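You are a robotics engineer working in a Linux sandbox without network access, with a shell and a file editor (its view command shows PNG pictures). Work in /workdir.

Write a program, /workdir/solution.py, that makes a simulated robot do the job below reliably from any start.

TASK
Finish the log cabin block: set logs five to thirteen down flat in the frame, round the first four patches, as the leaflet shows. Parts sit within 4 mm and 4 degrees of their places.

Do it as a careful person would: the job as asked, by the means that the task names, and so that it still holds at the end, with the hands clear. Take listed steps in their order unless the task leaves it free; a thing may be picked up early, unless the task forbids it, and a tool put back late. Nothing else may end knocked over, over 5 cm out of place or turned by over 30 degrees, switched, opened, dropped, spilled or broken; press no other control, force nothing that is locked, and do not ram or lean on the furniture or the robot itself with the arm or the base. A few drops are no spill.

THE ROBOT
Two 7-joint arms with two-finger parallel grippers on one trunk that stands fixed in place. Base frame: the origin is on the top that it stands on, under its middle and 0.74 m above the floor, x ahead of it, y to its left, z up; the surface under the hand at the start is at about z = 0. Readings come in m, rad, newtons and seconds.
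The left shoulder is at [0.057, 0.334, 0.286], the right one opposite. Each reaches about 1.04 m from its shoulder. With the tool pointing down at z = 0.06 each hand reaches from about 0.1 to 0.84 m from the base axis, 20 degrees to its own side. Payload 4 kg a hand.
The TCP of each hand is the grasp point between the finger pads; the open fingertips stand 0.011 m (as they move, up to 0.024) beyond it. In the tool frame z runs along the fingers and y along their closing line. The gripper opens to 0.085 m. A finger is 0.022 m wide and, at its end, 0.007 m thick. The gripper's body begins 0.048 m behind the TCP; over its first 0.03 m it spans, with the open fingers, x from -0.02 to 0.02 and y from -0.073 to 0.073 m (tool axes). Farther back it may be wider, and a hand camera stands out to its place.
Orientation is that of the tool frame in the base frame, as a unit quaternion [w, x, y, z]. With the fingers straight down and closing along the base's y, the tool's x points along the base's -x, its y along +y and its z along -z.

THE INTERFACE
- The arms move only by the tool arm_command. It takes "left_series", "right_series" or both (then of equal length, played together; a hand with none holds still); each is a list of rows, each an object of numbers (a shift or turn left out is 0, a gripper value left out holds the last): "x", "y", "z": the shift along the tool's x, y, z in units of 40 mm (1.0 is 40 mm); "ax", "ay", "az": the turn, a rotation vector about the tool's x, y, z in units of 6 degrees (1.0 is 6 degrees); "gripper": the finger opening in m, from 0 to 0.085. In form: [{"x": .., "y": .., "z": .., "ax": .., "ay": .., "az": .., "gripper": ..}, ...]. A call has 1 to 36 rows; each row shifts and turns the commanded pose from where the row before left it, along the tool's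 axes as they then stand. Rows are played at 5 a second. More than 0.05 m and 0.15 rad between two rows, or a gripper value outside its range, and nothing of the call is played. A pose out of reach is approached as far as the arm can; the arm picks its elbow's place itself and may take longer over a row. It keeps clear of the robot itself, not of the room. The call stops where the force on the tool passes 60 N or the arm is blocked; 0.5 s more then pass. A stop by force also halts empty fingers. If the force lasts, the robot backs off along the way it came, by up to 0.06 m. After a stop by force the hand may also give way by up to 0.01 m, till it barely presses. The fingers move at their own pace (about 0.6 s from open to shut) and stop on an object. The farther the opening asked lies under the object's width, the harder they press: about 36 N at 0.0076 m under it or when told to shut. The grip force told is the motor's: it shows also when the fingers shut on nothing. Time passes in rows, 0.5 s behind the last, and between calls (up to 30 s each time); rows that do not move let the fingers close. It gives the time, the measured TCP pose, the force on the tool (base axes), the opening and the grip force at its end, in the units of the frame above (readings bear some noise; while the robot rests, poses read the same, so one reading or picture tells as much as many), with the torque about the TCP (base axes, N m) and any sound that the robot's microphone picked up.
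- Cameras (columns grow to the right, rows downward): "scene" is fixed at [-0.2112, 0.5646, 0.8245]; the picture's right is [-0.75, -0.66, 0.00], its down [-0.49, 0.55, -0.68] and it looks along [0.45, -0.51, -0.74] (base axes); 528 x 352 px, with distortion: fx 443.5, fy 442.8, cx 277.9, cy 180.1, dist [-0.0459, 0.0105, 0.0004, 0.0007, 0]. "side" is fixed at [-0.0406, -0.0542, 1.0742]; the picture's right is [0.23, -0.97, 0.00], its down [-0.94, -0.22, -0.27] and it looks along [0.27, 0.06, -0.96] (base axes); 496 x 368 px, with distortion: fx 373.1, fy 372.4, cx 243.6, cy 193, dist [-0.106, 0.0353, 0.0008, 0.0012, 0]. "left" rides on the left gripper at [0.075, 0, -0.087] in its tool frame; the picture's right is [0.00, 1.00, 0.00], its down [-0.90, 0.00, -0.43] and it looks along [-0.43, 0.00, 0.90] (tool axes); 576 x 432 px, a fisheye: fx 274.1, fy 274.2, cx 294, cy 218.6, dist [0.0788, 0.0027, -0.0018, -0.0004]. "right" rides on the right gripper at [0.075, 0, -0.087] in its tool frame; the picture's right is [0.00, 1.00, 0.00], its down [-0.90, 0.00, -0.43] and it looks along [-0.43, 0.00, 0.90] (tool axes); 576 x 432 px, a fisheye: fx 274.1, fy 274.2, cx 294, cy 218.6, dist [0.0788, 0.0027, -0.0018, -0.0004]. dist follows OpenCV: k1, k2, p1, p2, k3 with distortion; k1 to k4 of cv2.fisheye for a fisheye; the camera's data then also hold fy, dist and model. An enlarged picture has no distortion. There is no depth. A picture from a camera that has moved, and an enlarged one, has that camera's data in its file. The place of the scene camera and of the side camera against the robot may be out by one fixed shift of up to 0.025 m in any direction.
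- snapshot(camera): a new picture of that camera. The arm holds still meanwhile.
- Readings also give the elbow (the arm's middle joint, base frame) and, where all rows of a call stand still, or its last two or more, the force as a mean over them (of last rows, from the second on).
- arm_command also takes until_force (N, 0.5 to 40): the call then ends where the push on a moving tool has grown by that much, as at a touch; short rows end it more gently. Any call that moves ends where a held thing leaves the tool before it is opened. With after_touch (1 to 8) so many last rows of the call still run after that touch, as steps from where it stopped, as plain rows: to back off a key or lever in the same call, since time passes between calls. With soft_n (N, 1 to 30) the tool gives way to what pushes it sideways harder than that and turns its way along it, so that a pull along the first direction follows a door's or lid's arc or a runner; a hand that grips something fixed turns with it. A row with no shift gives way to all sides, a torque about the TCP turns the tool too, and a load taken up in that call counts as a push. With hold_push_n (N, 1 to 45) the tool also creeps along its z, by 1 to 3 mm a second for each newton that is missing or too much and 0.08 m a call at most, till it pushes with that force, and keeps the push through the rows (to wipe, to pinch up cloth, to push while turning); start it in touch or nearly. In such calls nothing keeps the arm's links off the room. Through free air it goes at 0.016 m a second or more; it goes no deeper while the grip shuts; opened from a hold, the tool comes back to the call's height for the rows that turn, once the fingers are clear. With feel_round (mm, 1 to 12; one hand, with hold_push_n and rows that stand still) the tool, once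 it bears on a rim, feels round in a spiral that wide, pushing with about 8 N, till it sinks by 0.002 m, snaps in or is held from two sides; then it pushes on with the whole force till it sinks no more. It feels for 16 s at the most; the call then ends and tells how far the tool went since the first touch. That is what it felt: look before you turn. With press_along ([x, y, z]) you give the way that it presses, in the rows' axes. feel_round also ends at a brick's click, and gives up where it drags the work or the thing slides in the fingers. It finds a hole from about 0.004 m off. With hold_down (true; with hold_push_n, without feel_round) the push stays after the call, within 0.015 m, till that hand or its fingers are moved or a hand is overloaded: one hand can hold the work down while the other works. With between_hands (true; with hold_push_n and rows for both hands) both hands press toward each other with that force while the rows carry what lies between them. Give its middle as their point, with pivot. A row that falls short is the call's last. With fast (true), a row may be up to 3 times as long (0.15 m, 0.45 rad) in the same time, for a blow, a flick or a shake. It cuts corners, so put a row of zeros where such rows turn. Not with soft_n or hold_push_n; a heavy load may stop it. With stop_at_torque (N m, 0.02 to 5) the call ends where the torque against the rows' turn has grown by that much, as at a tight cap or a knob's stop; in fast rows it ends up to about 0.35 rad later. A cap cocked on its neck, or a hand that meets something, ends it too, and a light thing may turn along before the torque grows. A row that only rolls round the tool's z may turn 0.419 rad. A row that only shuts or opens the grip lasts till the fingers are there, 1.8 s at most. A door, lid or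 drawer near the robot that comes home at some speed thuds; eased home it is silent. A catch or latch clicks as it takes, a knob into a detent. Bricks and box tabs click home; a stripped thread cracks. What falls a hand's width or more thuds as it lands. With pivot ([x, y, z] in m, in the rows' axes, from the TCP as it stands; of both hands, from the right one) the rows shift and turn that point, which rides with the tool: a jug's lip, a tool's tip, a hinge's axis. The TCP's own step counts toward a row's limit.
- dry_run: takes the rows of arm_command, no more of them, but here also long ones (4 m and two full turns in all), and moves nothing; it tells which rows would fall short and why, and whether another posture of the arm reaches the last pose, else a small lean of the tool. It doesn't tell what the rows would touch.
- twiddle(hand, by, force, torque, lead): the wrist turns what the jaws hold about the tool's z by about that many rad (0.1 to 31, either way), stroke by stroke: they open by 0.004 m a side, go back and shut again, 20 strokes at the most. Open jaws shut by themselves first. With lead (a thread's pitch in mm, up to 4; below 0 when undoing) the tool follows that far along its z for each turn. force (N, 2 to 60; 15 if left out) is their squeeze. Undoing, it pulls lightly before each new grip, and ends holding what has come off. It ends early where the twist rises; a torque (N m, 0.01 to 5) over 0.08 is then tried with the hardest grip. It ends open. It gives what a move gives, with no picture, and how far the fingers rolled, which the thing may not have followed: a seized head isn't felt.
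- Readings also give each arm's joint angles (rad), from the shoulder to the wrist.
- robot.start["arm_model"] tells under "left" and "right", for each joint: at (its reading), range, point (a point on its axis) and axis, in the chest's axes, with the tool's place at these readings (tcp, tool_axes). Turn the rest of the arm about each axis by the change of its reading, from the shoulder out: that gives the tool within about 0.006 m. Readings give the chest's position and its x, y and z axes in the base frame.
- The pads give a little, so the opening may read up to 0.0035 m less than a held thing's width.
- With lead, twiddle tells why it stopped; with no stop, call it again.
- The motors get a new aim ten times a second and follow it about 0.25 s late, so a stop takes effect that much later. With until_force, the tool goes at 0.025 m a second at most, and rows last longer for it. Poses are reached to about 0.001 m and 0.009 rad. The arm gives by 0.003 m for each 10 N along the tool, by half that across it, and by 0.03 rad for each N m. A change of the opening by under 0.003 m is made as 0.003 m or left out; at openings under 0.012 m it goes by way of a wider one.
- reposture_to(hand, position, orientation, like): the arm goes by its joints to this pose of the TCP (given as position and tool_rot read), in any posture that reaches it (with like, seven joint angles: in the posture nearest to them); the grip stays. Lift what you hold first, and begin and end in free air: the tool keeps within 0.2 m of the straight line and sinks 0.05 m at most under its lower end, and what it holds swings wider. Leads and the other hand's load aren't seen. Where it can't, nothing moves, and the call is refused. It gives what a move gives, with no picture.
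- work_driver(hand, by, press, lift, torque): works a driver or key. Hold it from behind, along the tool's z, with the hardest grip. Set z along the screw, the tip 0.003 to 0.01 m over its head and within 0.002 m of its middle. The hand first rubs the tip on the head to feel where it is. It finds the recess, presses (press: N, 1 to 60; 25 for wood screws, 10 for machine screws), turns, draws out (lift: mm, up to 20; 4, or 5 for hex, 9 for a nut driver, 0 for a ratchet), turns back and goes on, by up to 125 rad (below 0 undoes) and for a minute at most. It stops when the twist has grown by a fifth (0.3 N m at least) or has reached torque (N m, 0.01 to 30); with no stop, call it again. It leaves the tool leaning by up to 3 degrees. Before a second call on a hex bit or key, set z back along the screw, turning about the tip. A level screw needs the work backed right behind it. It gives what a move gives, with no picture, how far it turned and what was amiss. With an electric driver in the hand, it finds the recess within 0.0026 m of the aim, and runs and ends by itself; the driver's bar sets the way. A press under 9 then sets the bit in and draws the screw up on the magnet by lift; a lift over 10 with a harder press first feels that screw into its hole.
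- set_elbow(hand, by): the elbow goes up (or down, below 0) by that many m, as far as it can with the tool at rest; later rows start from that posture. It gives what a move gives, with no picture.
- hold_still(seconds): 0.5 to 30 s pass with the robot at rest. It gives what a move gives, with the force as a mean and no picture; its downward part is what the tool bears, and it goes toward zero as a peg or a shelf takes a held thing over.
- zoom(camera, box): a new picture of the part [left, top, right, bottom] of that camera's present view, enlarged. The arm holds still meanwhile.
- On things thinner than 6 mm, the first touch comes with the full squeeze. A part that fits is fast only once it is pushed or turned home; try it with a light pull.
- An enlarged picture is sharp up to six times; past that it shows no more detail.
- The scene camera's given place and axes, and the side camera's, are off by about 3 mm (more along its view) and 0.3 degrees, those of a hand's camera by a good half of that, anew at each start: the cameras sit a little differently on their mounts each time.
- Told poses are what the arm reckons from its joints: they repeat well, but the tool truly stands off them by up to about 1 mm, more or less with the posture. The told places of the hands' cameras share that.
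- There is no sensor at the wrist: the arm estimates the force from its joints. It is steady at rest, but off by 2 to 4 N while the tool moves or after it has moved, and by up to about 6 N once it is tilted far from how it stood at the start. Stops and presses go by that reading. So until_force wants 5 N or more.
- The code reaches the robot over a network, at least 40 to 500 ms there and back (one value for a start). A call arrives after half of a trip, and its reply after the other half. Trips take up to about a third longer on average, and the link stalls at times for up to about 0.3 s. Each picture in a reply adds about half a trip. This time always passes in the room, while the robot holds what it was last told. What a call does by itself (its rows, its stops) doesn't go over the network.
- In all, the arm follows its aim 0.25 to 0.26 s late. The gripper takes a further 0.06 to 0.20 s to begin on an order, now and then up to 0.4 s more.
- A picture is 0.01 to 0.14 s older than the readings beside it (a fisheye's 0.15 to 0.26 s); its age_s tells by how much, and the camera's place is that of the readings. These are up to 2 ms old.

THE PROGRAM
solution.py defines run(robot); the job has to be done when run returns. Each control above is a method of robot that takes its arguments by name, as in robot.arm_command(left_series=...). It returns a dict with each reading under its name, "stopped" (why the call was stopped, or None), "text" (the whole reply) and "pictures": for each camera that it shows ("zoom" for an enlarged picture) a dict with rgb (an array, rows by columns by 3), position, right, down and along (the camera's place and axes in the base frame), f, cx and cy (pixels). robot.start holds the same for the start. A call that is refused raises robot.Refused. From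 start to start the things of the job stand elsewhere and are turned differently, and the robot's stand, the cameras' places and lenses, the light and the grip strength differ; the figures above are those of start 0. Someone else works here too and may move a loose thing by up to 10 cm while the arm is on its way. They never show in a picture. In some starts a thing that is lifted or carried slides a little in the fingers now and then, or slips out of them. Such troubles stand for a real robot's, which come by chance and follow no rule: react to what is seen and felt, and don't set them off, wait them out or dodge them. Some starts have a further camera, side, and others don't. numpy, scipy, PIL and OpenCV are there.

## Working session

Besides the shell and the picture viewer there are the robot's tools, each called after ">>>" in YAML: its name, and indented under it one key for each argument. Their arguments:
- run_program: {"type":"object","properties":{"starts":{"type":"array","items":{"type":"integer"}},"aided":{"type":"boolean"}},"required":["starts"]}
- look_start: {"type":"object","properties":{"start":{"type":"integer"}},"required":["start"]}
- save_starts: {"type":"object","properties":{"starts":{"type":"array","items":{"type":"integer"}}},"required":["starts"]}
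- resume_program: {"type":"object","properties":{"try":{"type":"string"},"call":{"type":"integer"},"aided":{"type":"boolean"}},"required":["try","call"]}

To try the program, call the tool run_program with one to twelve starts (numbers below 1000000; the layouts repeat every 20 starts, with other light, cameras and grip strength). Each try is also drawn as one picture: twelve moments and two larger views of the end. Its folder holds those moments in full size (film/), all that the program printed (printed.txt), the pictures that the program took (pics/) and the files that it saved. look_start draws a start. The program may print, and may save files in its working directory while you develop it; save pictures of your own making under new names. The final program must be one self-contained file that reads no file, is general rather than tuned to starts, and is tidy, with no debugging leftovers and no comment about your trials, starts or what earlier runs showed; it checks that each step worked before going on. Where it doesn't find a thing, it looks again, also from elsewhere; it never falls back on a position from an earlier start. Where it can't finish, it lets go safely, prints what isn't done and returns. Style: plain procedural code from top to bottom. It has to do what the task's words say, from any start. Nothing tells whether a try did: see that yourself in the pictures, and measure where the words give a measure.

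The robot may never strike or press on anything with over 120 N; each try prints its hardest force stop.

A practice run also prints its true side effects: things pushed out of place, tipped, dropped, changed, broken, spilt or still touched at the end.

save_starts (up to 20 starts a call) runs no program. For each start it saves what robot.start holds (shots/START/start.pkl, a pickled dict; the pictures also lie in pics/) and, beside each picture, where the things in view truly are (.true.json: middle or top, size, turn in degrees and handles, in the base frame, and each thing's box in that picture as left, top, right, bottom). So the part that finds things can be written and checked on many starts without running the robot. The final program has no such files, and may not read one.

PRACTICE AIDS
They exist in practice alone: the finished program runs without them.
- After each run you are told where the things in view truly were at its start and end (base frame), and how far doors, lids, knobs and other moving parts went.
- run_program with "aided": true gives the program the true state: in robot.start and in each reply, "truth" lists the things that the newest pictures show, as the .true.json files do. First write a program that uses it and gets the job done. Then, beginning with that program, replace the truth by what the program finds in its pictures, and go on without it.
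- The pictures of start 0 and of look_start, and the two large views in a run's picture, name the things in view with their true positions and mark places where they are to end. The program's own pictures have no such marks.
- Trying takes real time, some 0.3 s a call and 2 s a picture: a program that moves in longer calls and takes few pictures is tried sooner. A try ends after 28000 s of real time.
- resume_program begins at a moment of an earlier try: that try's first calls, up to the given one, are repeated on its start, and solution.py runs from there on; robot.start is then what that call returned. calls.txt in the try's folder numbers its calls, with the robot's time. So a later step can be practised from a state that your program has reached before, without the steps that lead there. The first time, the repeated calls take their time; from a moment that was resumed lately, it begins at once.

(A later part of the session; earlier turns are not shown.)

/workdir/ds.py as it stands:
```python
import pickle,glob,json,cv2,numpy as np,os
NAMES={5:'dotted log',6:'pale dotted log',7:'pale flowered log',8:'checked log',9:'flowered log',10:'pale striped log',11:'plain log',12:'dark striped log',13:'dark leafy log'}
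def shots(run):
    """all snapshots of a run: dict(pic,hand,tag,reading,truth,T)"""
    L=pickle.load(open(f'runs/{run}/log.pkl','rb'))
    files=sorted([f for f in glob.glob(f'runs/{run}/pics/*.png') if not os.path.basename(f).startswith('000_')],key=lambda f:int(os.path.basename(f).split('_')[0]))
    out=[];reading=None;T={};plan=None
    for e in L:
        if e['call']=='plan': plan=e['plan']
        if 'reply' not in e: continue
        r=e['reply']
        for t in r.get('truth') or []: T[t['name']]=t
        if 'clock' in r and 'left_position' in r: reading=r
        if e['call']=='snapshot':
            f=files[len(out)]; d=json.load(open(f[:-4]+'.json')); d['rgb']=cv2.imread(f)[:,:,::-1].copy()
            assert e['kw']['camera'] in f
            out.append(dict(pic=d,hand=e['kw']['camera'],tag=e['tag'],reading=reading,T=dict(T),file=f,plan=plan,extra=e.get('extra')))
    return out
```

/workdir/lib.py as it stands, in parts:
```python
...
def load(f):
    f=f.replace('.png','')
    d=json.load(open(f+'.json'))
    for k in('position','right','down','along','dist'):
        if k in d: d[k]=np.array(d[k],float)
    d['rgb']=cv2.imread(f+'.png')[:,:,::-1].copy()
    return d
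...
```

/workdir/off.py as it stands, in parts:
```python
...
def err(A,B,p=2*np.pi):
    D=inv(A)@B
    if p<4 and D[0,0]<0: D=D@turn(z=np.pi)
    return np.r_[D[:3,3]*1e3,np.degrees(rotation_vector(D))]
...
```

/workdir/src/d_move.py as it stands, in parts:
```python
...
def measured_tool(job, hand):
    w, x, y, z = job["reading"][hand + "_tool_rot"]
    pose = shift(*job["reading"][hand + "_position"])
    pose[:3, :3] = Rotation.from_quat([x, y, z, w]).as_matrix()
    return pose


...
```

```bash
cd /workdir && cat src/x_log.py src/x_job.py src/x_exp.py mkjob.py ev.py ev2.py off.py; ls runs; cat tab.txt | head -50
```

```text
import pickle, time, traceback, sys, copy
NAMES={5:'dotted log',6:'pale dotted log',7:'pale flowered log',8:'checked log',9:'flowered log',10:'pale striped log',11:'plain log',12:'dark striped log',13:'dark leafy log'}
G={}
class Rec:
    def __init__(s,robot): s.r=robot; s.start=robot.start; s.Refused=robot.Refused; s.log=[]; s.T={}; s.note(robot.start)
    def note(s,r):
        for t in r.get('truth') or []: s.T[t['name']]=t
    def __getattr__(s,name):
        def f(**kw):
            fr=sys._getframe(1); st=[]; n=None; job=None
            while fr and fr.f_code.co_name!='run':
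                st.append(fr.f_code.co_name); n=n or fr.f_locals.get('number'); job=job or fr.f_locals.get('job'); fr=fr.f_back
            tag=f"{n} "+'<'.join(x for x in st if x not in('look','move','work_on','<listcomp>','set_opening','reposture','wrapped'))
            try: r=getattr(s.r,name)(**kw)
            except s.r.Refused as ex:
                s.log.append(dict(call=name,tag=tag,kw=kw,refused=str(ex))); raise
            s.note(r); e=dict(call=name,tag=tag,kw=kw,reply={k:v for k,v in r.items() if k!='pictures'})
            if name=='snapshot' and job: e['extra']=copy.deepcopy({k:v for k,v in job.items() if k!='robot'})
            s.log.append(e); return r
        return f
def spy(name):
    fn=globals()[name]
    def wrapped(*a,**k):
        r=fn(*a,**k)
        G['R'].log.append(dict(call='spy',tag=name,args=copy.deepcopy([x for x in a if isinstance(x,(int,float,str,np.ndarray))]),result=copy.deepcopy(r))); return r
    globals()[name]=wrapped
for _n in('resting_pose','resting_fits','log_shows','make_plan','grip_seen','fit_frame','find_log','find_frame','in_place'): spy(_n)
_run=run
def run(robot):
    G['R']=R=Rec(robot); t0=time.time()
    try: _run(R)
    except Exception: traceback.print_exc()
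    pickle.dump(R.log,open('log.pkl','wb')); print('real',round(time.time()-t0))


import base64
JOB0=pickle.loads(base64.b64decode(b'gASV0wsAAAAAAAB9lCiMB3JlYWRpbmeUTowFdGFibGWUfZQojARsZWZ0lIwWbnVtcHkuX2NvcmUubXVsdGlhcnJheZSMDF9yZWNvbnN0cnVjdJSTlIwFbnVtcHmUjAduZGFycmF5lJOUSwCFlEMBYpSHlFKUKEsBSwOFlGgIjAVkdHlwZZSTlIwCZjSUiYiHlFKUKEsDjAE8lE5OTkr/////Sv////9LAHSUYolDDOCHWL5A41U9d6KdQJR0lGKMBXJpZ2h0lGgHaApLAIWUaAyHlFKUKEsBSwOFlGgUiUMMQEdpvoAQGD2C25xAlHSUYnWMBW1vdW50lH2UKGgEaAdoCksAhZRoDIeUUpQoSwFLBEsEhpRoEYwCZjiUiYiHlFKUKEsDaBVOTk5K/////0r/////SwB0lGKJQ4CZ9BOc/v/vP297z9HX5Cu/3oL2uHeKUj+BMvouLfpVPylAcHNM2Cs/Uq+R1v//7z9nLzjdZKg1P2Ob0d6Gnxc/qBnRJMOKUr/nUVZiW6Q1vyVH64r+/+8/9OrrjXbDML8AAAAAAAAAAAAAAAAAAAAAAAAAAAAAAAAAAAAAAADwP5R0lGJoGWgHaApLAIWUaAyHlFKUKEsBSwRLBIaUaCiJQ4Cmto/s///vPyncOhU32/S+slvSwmOWMT/6mTIHQ5I9P/9/YZzjuvQ+F+LXyf//7z8LrSCfcGg9P4xdfcYv3kg/IBGG+omWMb+TTNjDWWg9vyGknbb//+8/Ae5T2iOjWr8AAAAAAAAAAAAAAAAAAAAAAAAAAAAAAAAAAAAAAADwP5R0lGJ1jAVmcmFtZZRoB2gKSwCFlGgMh5RSlChLAUsESwSGlGgoiUOAwu5yfI3Hcr8+PEH16f/vPwAAAAAAAAAAU8KX+9150j8+PEH16f/vv8LucnyNx3K/AAAAAAAAAAAsjsQq18O6PwAAAAAAAAAAAAAAAAAAAAAAAAAAAADwPwAAAAAAAAAAAAAAAAAAAAAAAAAAAAAAAAAAAAAAAAAAAAAAAAAA8D+UdJRijAdsZWFmbGV0lGgHaApLAIWUaAyHlFKUKEsBSwRLBIaUaCiJQ4AAAAAAAADwPwAAAAAAAAAAAAAAAAAAAAAQgZVDi2zfPwAAAAAAAAAAAAAAAAAA8D8AAAAAAAAAALiVQ4ts57s/AAAAAAAAAAAAAAAAAAAAAAAAAAAAAPA/AAAAAAAAAAAAAAAAAAAAAAAAAAAAAAAAAAAAAAAAAAAAAAAAAADwP5R0lGKMBGxvZ3OUfZQoSwpoB2gKSwCFlGgMh5RSlChLAUsESwSGlGgoiUOA5B9p0pkRoD8b/Bvt9vvvvwAAAAAAAAAApsmMu94X1z8b/Bvt9vvvP+YfadKZEaA/AAAAAAAAAABIWTyKNSfbPwAAAAAAAAAAAAAAAAAAAAD////////vP/7UeOlNYpA/AAAAAAAAAAAAAAAAAAAAAAAAAAAAAAAAAAAAAAAA8D+UdJRiSwxoB2gKSwCFlGgMh5RSlChLAUsESwSGlGgoiUOAKQSNbhWxjT82f7KWI//vvwAAAAAAAAAA6KPhEg5nzj82f7KWI//vPysEjW4VsY0/AAAAAAAAAAA1txRdlyLbPwAAAAAAAAAAAAAAAAAAAAAAAAAAAADwP/7UeOlNYpA/AAAAAAAAAAAAAAAAAAAAAAAAAAAAAAAAAAAAAAAA8D+UdJRiSw1oB2gKSwCFlGgMh5RSlChLAUsESwSGlGgoiUOAD3h/J3FbnT+8wFj6ofzvvwAAAAAAAAAAXagCM03E1D+7wFj6ofzvPw54fydxW50/AAAAAAAAAADIYCLRAprLvwAAAAAAAAAAAAAAAAAAAAD////////vP/7UeOlNYpA/AAAAAAAAAAAAAAAAAAAAAAAAAAAAAAAAAAAAAAAA8D+UdJRiSwZoB2gKSwCFlGgMh5RSlChLAUsESwSGlGgoiUOAQcWNij6Drj9BHDuYcPHvvwAAAAAAAAAAUNSvfQTS0D9CHDuYcPHvP0LFjYo+g64/AAAAAAAAAAAaI0NWkR3KvwAAAAAAAAAAAAAAAAAAAAAAAAAAAADwP/7UeOlNYpA/AAAAAAAAAAAAAAAAAAAAAAAAAAAAAAAAAAAAAAAA8D+UdJRiSwhoB2gKSwCFlGgMh5RSlChLAUsESwSGlGgoiUOA5or8zRVUk7819J9giv7vvwAAAAAAAAAAi74V1RIU2z819J9giv7vP+eK/M0VVJO/AAAAAAAAAABbVMMIVa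vaPwAAAAAAAAAAAAAAAAAAAAAAAAAAAADwP/7UeOlNYpA/AAAAAAAAAAAAAAAAAAAAAAAAAAAAAAAAAAAAAAAA8D+UdJRiSwdoB2gKSwCFlGgMh5RSlChLAUsESwSGlGgoiUOA0TXLP/QY1b8AKpxZGTbuvwAAAAAAAAAArdXr+PywuD//KZxZGTbuP9E1yz/0GNW/AAAAAAAAAADYB6oiOgbBPwAAAAAAAAAAAAAAAAAAAAD////////vP/yp8dJNYoA/AAAAAAAAAAAAAAAAAAAAAAAAAAAAAAAAAAAAAAAA8D+UdJRiSwloB2gKSwCFlGgMh5RSlChLAUsESwSGlGgoiUOAsMig1N/qiD8DDyrGZP/vvwAAAAAAAAAA5afxcOzJyT8CDyrGZP/vP7HIoNTf6og/AAAAAAAAAACKJVXAG8/KvwAAAAAAAAAAAAAAAAAAAAAAAAAAAADwP/7UeNlNYpA/AAAAAAAAAAAAAAAAAAAAAAAAAAAAAAAAAAAAAAAA8D+UdJRiSwtoB2gKSwCFlGgMh5RSlChLAUsESwSGlGgoiUOA70a7HDcLsz9R+m1ITenvvwAAAAAAAAAAkEuMFPa62D9T+m1ITenvP+5Guxw3C7M/AAAAAAAAAAA+EKWfkMbKvwAAAAAAAAAAAAAAAAAAAAAAAAAAAADwP/7UeOlNYpA/AAAAAAAAAAAAAAAAAAAAAAAAAAAAAAAAAAAAAAAA8D+UdJRidYwEbGFpZJRdlIwGYmFycmVklF2UjANhaW2UfZQoaARoB2gKSwCFlGgMh5RSlChLAUsESwSGlGgoiUOAoTNBtuj/7z/t7XJ8jcdyv7CGqU1I3FE/796izWpy0j98HT3BjMdyvz48QfXp/++/jpBoe6H21L4GBPXlz3KZP0QFI5tU3FE/36p20z6moTyoG//A/v/vv4/C9Shcj8I/AAAAAAAAAAAAAAAAAAAAAAAAAAAAAAAAAAAAAAAA8D+UdJRiaBloB2gKSwCFlGgMh5RSlChLAUsESwSGlGgoiUOAB1wUMyamkTwAAAAAAADwvwdcFDMmpqG8w/UoXI/C1T8AAAAAAADwvwdcFDMmppG8SF2Khc53Q7kzMzMzMzPTvwAAAAAAAAAAB1wUMyamoTwAAAAAAADwvwAAAAAAAOA/AAAAAAAAAAAAAAAAAAAAAAAAAAAAAAAAAAAAAAAA8D+UdJRidYwFd2FsbHOUaAWMBnNjYWxhcpSTlGgRjAJmOJSJiIeUUpQoSwNoFU5OTkr/////Sv////9LAHSUYkMISots5/up5T+UhpRSlGiGaIlDCA6DwMqhRd6/lIaUUpSGlIwFdHJheXOUXZQoaAdoCksAhZRoDIeUUpQoSwFLBEsEhpRoKIlDgAdcFDMmppE8AAAAAAAA8L8AAAAAAAAAAJqZmenQItM/AAAAAAAA8D8HXBQzJqaRPAAAAAAAAAAAzMzMjBbZ2j8AAAAAAAAAAAAAAAAAAAAAAAAAAAAA8D8AAAAAAAAAAAAAAAAAAAAAAAAAAAAAAAAAAAAAAAAAAAAAAAAAAPA/lHSUYmgHaApLAIWUaAyHlFKUKEsBSwRLBIaUaCiJQ4DGGmpFLfOiP4XqiBxj+u+/AAAAAAAAAACamZlpAM3SP4XqiBxj+u8/xhpqRS3zoj8AAAAAAAAAAGhmZnYuzsq/AAAAAAAAAAAAAAAAAAAAAAAAAAAAAPA/AAAAAAAAAAAAAAAAAAAAAAAAAAAAAAAAAAAAAAAAAAAAAAAAAADwP5R0lGJldS4='))
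def tp(t): return flat_pose(*t['centre'],np.radians(t['yaw']))
def _run(R):
    job=dict(JOB0,robot=R,reading=R.hold_still(seconds=0.5)); job['aim']={h:measured_tool(job,h) for h in SIDES}; h='left'
    def where(msg):
        look(job,h); t=R.T[NAMES[5]]; P=place_of(job['frame'],5); D=inv(P)@same_way(tp(t),P)
        print(msg,(D[:3,3]*1e3).round(1),round(np.degrees(yaw_of(D))),t['tilt'],R.T['block frame']['centre']); return P@D
    def drag(log,step,opening,q,force):
        g=turn(z=q)@hand_down(0,0,0.008+fingertip(opening),0)
        if abs(wrist_twist(h,log@g))>np.pi/2: g=turn(z=np.pi)@g
        go_to(job,h,shift(z=0.09)@log@g); set_opening(job,h,opening)
        move(job,h,[shift(z=0.006)@log@g]); f0=np.array(job['reading'][h+'_force'])
        move(job,h,[shift(z=-0.005)@log@g],step=0.002,until_force=5)
        z=measured_tool(job,h)[2,3]-(log@g)[2,3]; f1=np.array(job['reading'][h+'_force'])
        rows=rows_through(job['aim'][h],[at_height(moved(log,step)@g,job['aim'][h][2,3])],0.002)
        r=job['reading']=R.arm_command(left_series=[{}]*2+rows,hold_push_n=force); job['aim'][h]=measured_tool(job,h)
        print(' touch',round(z*1e3,1),f0.round(),f1.round(),np.round(r[h+'_force']),r['stopped'],((inv(log)@job['aim'][h]@inv(g))[:3,3]*1e3).round(1))
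        move(job,h,[shift(z=0.09)@job['aim'][h]]); set_opening(job,h,0.085)
    log=where('start')
    drag(log,[0,.012,0,0,0,0],0.0,0,7); log=where('closed out 12')
    drag(log,[.01,0,0,0,0,0],0.0,0,7); log=where('closed along 10')
    drag(log,[-.01,0,0,0,0,.12],0.06,np.pi/2,7); log=where('open along -10 turn 7')
    P=place_of(job['frame'],5); D=inv(log)@P
    drag(log,[*D[:2,3],0,0,0,yaw_of(D)],0.06,np.pi/2,7); log=where('open home')
    drag(log,[0,.01,0,0,0,.1],0.018,0,7); log=where('18 out 10 turn 6')
import sys,pickle,base64
run,call=sys.argv[1],int(sys.argv[2]); i=0; job=None
for e in pickle.load(open(f'runs/{run}/log.pkl','rb')):
    if e['call']=='spy': continue
    i+=1
    if i>call: break
    job=e.get('extra') or job
job['reading']=None
open('src/x_job.py','w').write(f"\n\nimport base64\nJOB0=pickle.loads(base64.b64decode({base64.b64encode(pickle.dumps(job))!r}))\n")
import sys,glob,pickle,numpy as np,os
exec(open('src/a_head.py').read())
from ds import NAMES
np.set_printoptions(precision=1,suppress=True,linewidth=170)
def tp(t): return flat_pose(*t['centre'],np.radians(t['yaw']))
for run in sorted(sum((glob.glob(f'runs/{a}*') for a in sys.argv[1:]),[])):
    if not os.path.exists(run+'/log.pkl'): print(run,'no log'); continue
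    L=pickle.load(open(run+'/log.pkl','rb')); T={}; stops=[]; F0=None; pics=0
    for e in L:
        if 'refused' in e: stops.append(e['tag']+' REFUSED')
        r=e.get('reply')
        if not r: continue
        pics+=e['call']=='snapshot'
        for t in r.get('truth') or []: T[t['name']]=t
        if r.get('stopped'): stops.append(e['tag']+':'+r['stopped'][:38])
        if 'out of reach' in r.get('text',''): stops.append(e['tag']+': reach')
        if 'clock' in r: clock=r['clock']
    out=[]
    if T:
      F=at_height(tp(T['block frame']),0)
      for n,k in NAMES.items():
        P=place_of(F,n); D=inv(P)@same_way(tp(T[k]),P); d=norm(D[:3,3])*1e3; tl=min(T[k]['tilt'],180-T[k]['tilt'])
        out.append(f"{d:.1f}"+('!' if d>3 or tl>1 or abs(yaw_of(D))>0.05 else '')+('^' if T[k]['tilt']>90 else ''))
    print(run[5:],round(clock),'s',pics,'pics',' '.join(out))
    for s in stops: print('    ',s)
    p=open(run+'/printed.txt').read().strip().split('\n')[:-1]
    if p: print('     >',' | '.join(p)[:700])
import sys,glob,pickle,numpy as np,os
exec(open('src/a_head.py').read())
from ds import NAMES
np.set_printoptions(precision=1,suppress=True,linewidth=170)
def tp(t): return flat_pose(*t['centre'],np.radians(t['yaw']))
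run=sys.argv[1]; only=[int(a) for a in sys.argv[2:]]
L=pickle.load(open(f'runs/{run}/log.pkl','rb')); T={}; tag=''; i=0; pic=0
for e in L:
    r=e.get('reply')
    if e['call']!='spy': i+=1; tag=e['tag']; pic+=e['call']=='snapshot'
    show=not only or any(tag.startswith(f'{n} ') for n in only)
    if r:
        for t in r.get('truth') or []: T[t['name']]=t
        if show and (r.get('stopped') or 'out of reach' in r.get('text','')): print(i,tag,e['call'],str(r.get('stopped'))[:60],r['text'][:90].replace('\n',' ') if not r.get('stopped') else '')
    if e['call']!='spy' or not show: continue
    a,x=e['args'],e['result']
    if e['tag']=='resting_fits': fits=x
    if e['tag']=='log_shows': q=x
    if e['tag']=='resting_pose':
        t=T[NAMES[a[0]]]; P=tp(t)
        def d(x):
            D=inv(P)@levelled(x); return f"{D[:3,3]*1e3} y{np.degrees(wrap(yaw_of(D),np.pi)):.1f} t{np.degrees(np.arccos(min(1,abs(x[2,2])))):.0f}"
        print(f"{i} p{pic-1}",tag[:18],d(x) if x is not None else 'NONE',f"T{t['tilt']}",'sc',round(fits[0][0]),[round(f[0]-fits[0][0]) for f in fits[1:]],f'q{q[0]:.2f},{q[1]:.2f}')
    if e['tag']=='make_plan' and only:
        g=x['grip']; print('   plan',x['hand'],'off',(g[:3,3]*1e3).round(),'open',round(x['opening'],3),'fingers',round(x['fingers']*1e3,1))
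import ds,time,sys,pickle
for f in('a_head','b_see','b_find','b_fit','c_plan'):
    try: exec(open(f'src/{f}.py').read())
    except FileNotFoundError: pass
exec(open('src/d_move.py').read())
np.set_printoptions(precision=2,suppress=True,linewidth=170)
NAMES=ds.NAMES
def tp(t): return flat_pose(*t['centre'],np.radians(t['yaw']))
def newjob(): return dict(table={},mount={h:np.eye(4) for h in SIDES},aim={},logs={},laid=[],barred=[])
def view_of(job,s):
    job['reading']=s['reading']
    for h in SIDES: job['aim'][h]=measured_tool(job,h)
    v=make_view(job,s['hand'],s['pic']); v['rgb']=s['pic']['rgb']; return v
def show(ims,cols=3,out='v/a.png',scale=1):
    ims=[np.ascontiguousarray(i) for i in ims]
    while len(ims)%cols: ims.append(ims[0]*0)
    im=np.vstack([np.hstack(ims[i:i+cols]) for i in range(0,len(ims),cols)])
    if scale!=1: im=cv2.resize(im,None,fx=scale,fy=scale,interpolation=cv2.INTER_AREA)
    cv2.imwrite(out,im[:,:,::-1])
def classes(v):
    c={'red':(255,0,0),'pale':(255,255,255),'brown':(130,60,20),'orange':(255,200,0),'table':(0,150,0),'tray':(0,80,255)}
    im=sum(v[k][...,None]*np.array(x) for k,x in c.items()).clip(0,255)
    im[~v['seen']]=im[~v['seen']]*.3+np.array([70,0,90])
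    return im.astype(np.uint8)
def draw(v,pose,half,col,im=None):
    im=v['rgb'].copy() if im is None else im
    m,e,a,b=box_edges(half,0.004); eye=transform(inv(pose),v['camera'][:3,3])
    vis=(((eye-m)*a).sum(1)>0)|(((eye-m)*b).sum(1)>0)
    for p in project(v,transform(pose,m[vis])): cv2.circle(im,tuple((p*16).round().astype(int).tolist()),10,col,-1,cv2.LINE_AA,4)
    return im
P_=[0.7,0.05,0.3,3,0.0002,0.012]
for a in sys.argv[1:]:
    if '=' in a: i,x=a.split('='); P_[int(i)]=float(x)
def state(job,s,n):
    T=s['T']; job['laid']=[k for k in LOGS if k!=n and abs(T[NAMES[k]]['centre'][2]-0.026)<0.002 and norm(place_of(tp(T['block frame']),k)[:2,3]-T[NAMES[k]]['centre'][:2])<0.005]
    job['logs']={k:tp(T[NAMES[k]]) for k in LOGS if k!=n and k not in job['laid']}
    if norm(job['frame'][:2,3]-T['block frame']['centre'][:2])>0.003: job['frame']=at_height(tp(T['block frame']),0)
RUNS=['010_start40','010_start41','010_start43','010_start44','010_start46','010_start47']
def err(A,B,p=2*np.pi):
    D=inv(A)@B
    if p<4 and D[0,0]<0: D=D@turn(z=np.pi)
    return np.r_[D[:3,3]*1e3,np.degrees(rotation_vector(D))]
def setup(run):
    S=ds.shots(run); job=newjob(); V=[view_of(job,s) for s in S[:2]]
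    job['frame']=find_frame(V,np.eye(4))[1]; job['leaflet']=find_leaflet(V); job['walls']=find_walls(V); job['trays']=find_trays(V); job['cal']={}
    for h in SIDES:
        C=[view_of(job,s) for s in S if s['tag']=='cal' and s['hand']==h]
        F,M,q=fit_frame(C,job['frame'],[],0.002); job['mount'][h]=M
        C=[view_of(job,s) for s in S if s['tag']=='cal' and s['hand']==h]
        job['frame']=F=with_pink_patch_toward_y(C[0],F,np.eye(4)); job['cal'][h]=F,q,C
    return S,job
002_start1
003_start0
004_start0
005_start0
006_start0
007_start12
008_start22
008_start23
008_start26
008_start29
008_start32
008_start35
009_start40
009_start41
010_start40
010_start41
010_start43
010_start44
010_start46
010_start47
011_start40
011_start43
012_start43
--- 0 ['scene', 'right', 'left', 'side'] [0.4647, 0.282, 0.3073] [0.4546, -0.0714, 0.2659] [0.001, -0.001, 1.0, -0.001] [0.0, 0.0, 1.0, 0.0] [-0.0001, 0.0001, 0.2859] [0.0567, 0.3342, 0.0] [0.0616, -0.3351, 0.0]
   block frame          [0.314, 0.064, 0.017] [0.263, 0.263, 0.034] -88.0 0 [0.0, 0.034] 
   pale flowered log    [0.225, 0.366, 0.016] [0.133, 0.031, 0.016] -88.0 0 [0.008, 0.024] 
   dark striped log     [0.287, 0.374, 0.016] [0.196, 0.031, 0.016] -91.0 0 [0.008, 0.024] 
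   dotted log           [0.349, 0.366, 0.016] [0.101, 0.031, 0.016] -89.0 0 [0.008, 0.024] 
   pale striped log     [0.412, 0.338, 0.016] [0.164, 0.031, 0.016] -85.0 0 [0.008, 0.024] 
   checked log          [0.475, 0.412, 0.016] [0.133, 0.031, 0.016] 97.0 0 [0.008, 0.024] 
   flowered log         [0.194, -0.281, 0.016] [0.164, 0.031, 0.016] 105.0 0 [0.008, 0.024] 
   pale dotted log      [0.292, -0.276, 0.016] [0.101, 0.031, 0.016] -76.0 0 [0.008, 0.024] 
   dark leafy log       [0.354, -0.267, 0.016] [0.228, 0.031, 0.016] -74.0 0 [0.008, 0.024] 
   plain log            [0.412, -0.243, 0.016] [0.196, 0.031, 0.016] -77.0 0 [0.008, 0.024] 
   log cabin leaflet    [0.633, 0.015, 0.133] [0.42, 0.193, 0.265] -90.0 0 [0.0, 0.265] 
   blue log tray        [0.349, 0.37, 0.006] [0.26, 0.31, 0.011] -90.0 0 [0.0, 0.011] 
   teal log tray        [0.323, -0.272, 0.006] [0.26, 0.31, 0.011] -75.0 0 [0.0, 0.011] 
--- 1 ['scene', 'right', 'left', 'side'] [0.4422, 0.1292, 0.2834] [0.4924, -0.23, 0.28] [0.0, -0.003, 1.0, -0.001] [0.001, 0.0, 1.0, 0.0] [0.0, 0.0002, 0.2857] [0.0601, 0.3354, 0.0] [0.0578, -0.3349, 0.0]
   block frame          [0.351, -0.049, 0.017] [0.263, 0.263, 0.034] -90.0 0 [0.0, 0.034] 
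   pale flowered log    [0.13, 0.019, 0.008] [0.133, 0.031, 0.016] -131.0 0 [0.0, 0.016] 
   dark striped log     [0.256, 0.294, 0.016] [0.196, 0.031, 0.016] -91.0 0 [0.008, 0.024] 
   dotted log           [0.339, 0.227, 0.016] [0.101, 0.031, 0.016] 86.0 0 [0.008, 0.024] 
   pale striped log     [0.411, 0.274, 0.016] [0.164, 0.031, 0.016] -92.0 0 [0.008, 0.024] 
   checked log          [0.473, 0.266, 0.016] [0.133, 0.031, 0.016] -89.0 0 [0.008, 0.024] 
   flowered log         [0.253, -0.343, 0.016] [0.164, 0.031, 0.016] -86.0 0 [0.008, 0.024] 
   pale dotted log      [0.314, -0.332, 0.016] [0.101, 0.031, 0.016] -89.0 0 [0.008, 0.024] 
   dark leafy log       [0.377, -0.338, 0.016] [0.228, 0.031, 0.016] -87.0 0 [0.008, 0.024] 
   plain log            [0.438, -0.327, 0.016] [0.196, 0.031, 0.016] -90.0 0 [0.008, 0.024] 
   log cabin leaflet    [0.634, -0.003, 0.133] [0.42, 0.193, 0.265] -90.0 0 [0.0, 0.265] 
   blue log tray        [0.349, 0.27, 0.006] [0.26, 0.31, 0.011] -90.0 0 [0.0, 0.011] 
   teal log tray        [0.346, -0.335, 0.006] [0.26, 0.31, 0.011] -88.0 0 [0.0, 0.011] 
--- 2 ['scene', 'right', 'left', 'side'] [0.444, 0.1198, 0.2976] [0.4728, -0.2683, 0.3377] [0.001, 0.002, 1.0, 0.0] [0.001, 0.0, 1.0, 0.0] [0.0001, -0.0002, 0.2857] [0.0606, 0.3353, 0.0] [0.0567, -0.3343, 0.0]
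   block frame          [0.32, -0.023, 0.017] [0.263, 0.263, 0.034] -86.0 0 [0.0, 0.034] 
   pale flowered log    [0.082, 0.142, 0.008] [0.133, 0.031, 0.016] -126.0 0 [0.0, 0.016] 
   dark striped log     [0.275, 0.244, 0.016] [0.196, 0.031, 0.016] 88.0 0 [0.008, 0.024] 
   dotted log           [0.349, 0.266, 0.016] [0.101, 0.031, 0.016] -89.0 0 [0.008, 0.024] 
   pale striped log     [0.603, 0.308, 0.008] [0.164, 0.031, 0.016] 111.0 0 [0.0, 0.016] 
   checked log          [0.413, 0.226, 0.016] [0.133, 0.031, 0.016] 75.0 0 [0.008, 0.024] 
   flowered log         [0.233, -0.369, 0.016] [0.164, 0.031, 0.016] -71.0 0 [0.008, 0.024] 
   pale dotted log      [0.3, -0.331, 0.016] [0.101, 0.031, 0.016] -89.0 0 [0.008, 0.024] 
   dark leafy log       [0.362, -0.337, 0.016] [0.228, 0.031, 0.016] -88.0 0 [0.008, 0.024] 
   plain log            [0.424, -0.327, 0.016] [0.196, 0.031, 0.016] -90.0 0 [0.008, 0.024] 
   log cabin leaflet    [0.629, -0.03, 0.133] [0.42, 0.193, 0.265] -90.0 0 [0.0, 0.265] 
   blue log tray        [0.349, 0.27, 0.006] [0.26, 0.31, 0.011] -90.0 0 [0.0, 0.011] 
   teal log tray        [0.331, -0.334, 0.006] [0.26, 0.31, 0.011] -88.0 0 [0.0, 0.011] 
--- 3 ['scene', 'right', 'left', 'side'] [0.4467, 0.44, 0.3226] [0.3763, 0.0071, 0.2848] [0.0, 0.0, 1.0, 0.0] [0.0, 0.0, 1.0, 0.0] [-0.0001, 0.0002, 0.2858] [0.0628, 0.3346, 0.0] [0.0639, -0.3337, 0.0]
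   block frame          [0.289, 0.104, 0.017] [0.263, 0.263, 0.034] -90.0 0 [0.0, 0.034] 
   pale flowered log    [0.095, 0.133, 0.008] [0.133, 0.031, 0.016] 109.0 0 [0.0, 0.016] 
   dark striped log     [0.237, 0.424, 0.016] [0.196, 0.031, 0.016] -91.0 0 [0.008, 0.024] 
   dotted log           [0.299, 0.416, 0.016] [0.101, 0.031, 0.016] -90.0 0 [0.008, 0.024] 
   pale striped log     [0.361, 0.424, 0.016] [0.164, 0.031, 0.016] -92.0 0 [0.008, 0.024] 
   checked log          [0.423, 0.416, 0.016] [0.133, 0.031, 0.016] -89.0 0 [0.008, 0.024] 
   flowered log         [0.199, -0.209, 0.016] [0.164, 0.031, 0.016] -91.0 0 [0.008, 0.024] 
```

View /workdir/start0/pics/000_side.png

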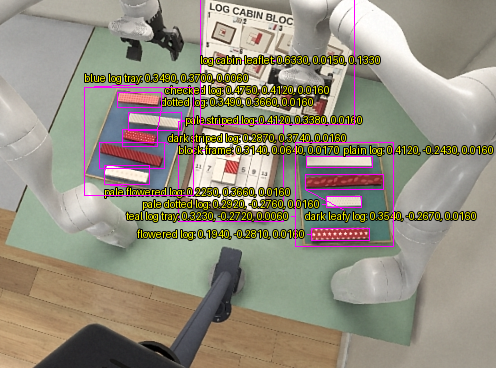

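```bash
cd /workdir && cat > t14.py <<'E'
from off import *
import collections
for run in('011_start40','011_start43'):
    D=collections.defaultdict(list)
    for e in pickle.load(open(f'runs/{run}/log.pkl','rb')):
        j=e.get('extra')
        if j:
            h=e['kw']['camera']; D[e['tag'].split(' ')[1]].append(err(j['aim'][h],measured_tool(j,h)))
    for k,v in D.items(): v=np.array(v); print(run,k,len(v),'mean',v.mean(0),'max',abs(v).max(0))
L=pickle.load(open('runs/012_start43/log.pkl','rb'))
for e in L:
    if e['call']=='arm_command' and ('hold_push_n' in e['kw'] or 'until_force' in e['kw']): print(len(e['kw']['left_series']),e['reply']['text'][:330].replace('\n',' | '));
E
python3 t14.py | cut -c1-360 | head -24
```

```text
011_start40 survey 20 mean [-0.09 -0.07  0.04  0.08 -0.07 -0.  ] max [0.3  0.6  0.6  0.24 0.24 0.16]
011_start40 calibrate 6 mean [ 0.08 -0.02 -0.1  -0.01 -0.06 -0.05] max [0.4  0.12 0.4  0.23 0.24 0.34]
011_start40 survey<calibrate 2 mean [ 0.1   0.05 -0.    0.04  0.04 -0.08] max [0.3  0.2  0.1  0.08 0.16 0.16]
011_start40 approach 9 mean [ 0.04 -0.16 -0.2   0.07  0.05  0.  ] max [0.45 0.81 0.62 0.16 0.25 0.23]
011_start40 grasp 9 mean [ 0.    0.05 -0.13  0.05  0.06  0.  ] max [0.31 0.52 0.52 0.12 0.25 0.14]
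011_start40  9 mean [-0.07 -0.01 -0.13  0.05  0.06  0.03] max [0.28 0.67 0.52 0.25 0.25 0.15]
011_start40 line_up 9 mean [-0.12 -0.03 -0.05 -0.01  0.01 -0.03] max [0.31 0.45 0.91 0.23 0.14 0.33]
011_start40 inspect 18 mean [ 0.12  0.01  0.01 -0.08  0.01  0.02] max [0.96 0.87 0.61 0.2  0.21 0.36]
011_start43 survey 20 mean [ 0.1  -0.05  0.06  0.02  0.06 -0.02] max [0.5  0.5  0.3  0.24 0.32 0.32]
011_start43 calibrate 6 mean [-0.11  0.01 -0.02  0.09 -0.03 -0.01] max [0.25 0.45 0.2  0.24 0.16 0.32]
011_start43 survey<calibrate 2 mean [ 0.    0.1   0.15  0.04 -0.2  -0.16] max [0.5  0.2  0.2  0.08 0.24 0.16]
011_start43 approach 9 mean [-0.15 -0.13 -0.16  0.02 -0.02 -0.07] max [0.5  0.83 0.52 0.24 0.16 0.26]
011_start43 grasp 9 mean [ 0.07 -0.19 -0.25  0.02 -0.04 -0.06] max [0.42 0.67 0.62 0.24 0.16 0.28]
011_start43  9 mean [-0.07 -0.03  0.2   0.07 -0.06 -0.02] max [0.6  0.48 0.48 0.32 0.32 0.15]
011_start43 line_up 9 mean [0.26 0.02 0.24 0.01 0.01 0.08] max [0.87 0.54 0.58 0.24 0.3  0.29]
011_start43 inspect 18 mean [ 0.05  0.02  0.08 -0.06  0.06  0.03] max [0.57 0.55 0.6  0.24 0.24 0.2 ]
6 clock: 176.6 | left_position: [0.2891, 0.069, 0.0576] | left_tool_rot: [-0.002, 1.0, 0.002, 0.002] | left_force: [-0.9, -0.2, 0.7] | left_ft_torque: [0.03, 0.05, 0.22] | left_width: 0.0 | left_grasp_force: 33.9 | left_joint angles: [0.766, 0.529, -0.115, 2.164, 0.145, 0.457, -0.998] | left_elbow: [0.217, 0.1872, 0.649] | right_position: [0.3401, 
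9 clock: 179.0 | left_position: [0.2902, 0.057, 0.0577] | left_tool_rot: [0.001, 1.0, -0.002, -0.001] | left_force: [-0.8, 1.1, 6.9] | left_ft_torque: [-0.13, 0.29, 0.12] | left_width: 0.0 | left_grasp_force: 31.9 | left_joint angles: [0.771, 0.543, -0.124, 2.135, 0.136, 0.471, -0.997] | left_elbow: [0.2189, 0.1829, 0.647] | right_position: [0.3401
6 clock: 188.3 | left_position: [0.2892, 0.0584, 0.0578] | left_tool_rot: [-0.002, 1.0, -0.015, 0.002] | left_force: [0.0, -0.3, -0.3] | left_ft_torque: [0.09, 0.21, 0.17] | left_width: 0.0 | left_grasp_force: 33.7 | left_joint angles: [0.78, 0.541, -0.12, 2.136, 0.148, 0.473, -0.986] | left_elbow: [0.217, 0.1821, 0.6471] | right_position: [0.3401,
7 clock: 190.4 | left_position: [0.2826, 0.0578, 0.0577] | left_tool_rot: [0.003, 1.0, -0.018, 0.002] | left_force: [3.5, 1.3, 8.8] | left_ft_torque: [0.03, 0.17, 0.08] | left_width: 0.0 | left_grasp_force: 31.8 | left_joint angles: [0.789, 0.534, -0.126, 2.157, 0.145, 0.454, -0.99] | left_elbow: [0.2139, 0.1831, 0.6489] | right_position: [0.3401, 
6 clock: 207.4 | left_position: [0.282, 0.057, 0.0529] | left_tool_rot: [0.001, -0.689, 0.725, 0.001] | left_force: [-0.7, -0.3, 1.3] | left_ft_torque: [-0.01, 0.12, 0.26] | left_width: 0.0599 | left_grasp_force: 0.1 | left_joint angles: [0.86, 0.545, -0.035, 2.154, 0.049, 0.447, 0.688] | left_elbow: [0.2061, 0.1688, 0.6461] | right_position: [0.34
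7 clock: 209.3 | left_position: [0.2907, 0.0557, 0.0525] | left_tool_rot: [0.002, 0.727, -0.686, -0.001] | left_force: [-3.0, -0.2, 7.1] | left_ft_torque: [0.14, 0.19, -0.01] | left_width: 0.0605 | left_grasp_force: 2.8 | left_joint angles: [0.852, 0.552, -0.017, 2.133, 0.012, 0.457, 0.635] | left_elbow: [0.2089, 0.168, 0.644] | right_position: [0.
6 clock: 217.9 | left_position: [0.2912, 0.0564, 0.053] | left_tool_rot: [-0.001, 0.729, -0.685, 0.002] | left_force: [-1.4, 0.2, 0.9] | left_ft_torque: [0.09, -0.11, 0.11] | left_width: 0.0599 | left_grasp_force: 0.6 | left_joint angles: [0.841, 0.55, -0.033, 2.138, 0.04, 0.45, 0.602] | left_elbow: [0.2098, 0.17, 0.645] | right_position: [0.3401, 
9 clock: 220.2 | left_position: [0.2892, 0.0688, 0.0526] | left_tool_rot: [-0.001, -0.706, 0.708, -0.001] | left_force: [-0.6, -1.2, 6.9] | left_ft_torque: [0.1, 0.03, 0.15] | left_width: 0.0599 | left_grasp_force: 1.3 | left_joint angles: [0.803, 0.539, -0.056, 2.169, 0.066, 0.433, 0.663] | left_elbow: [0.214, 0.179, 0.647] | right_position: [0.34
```

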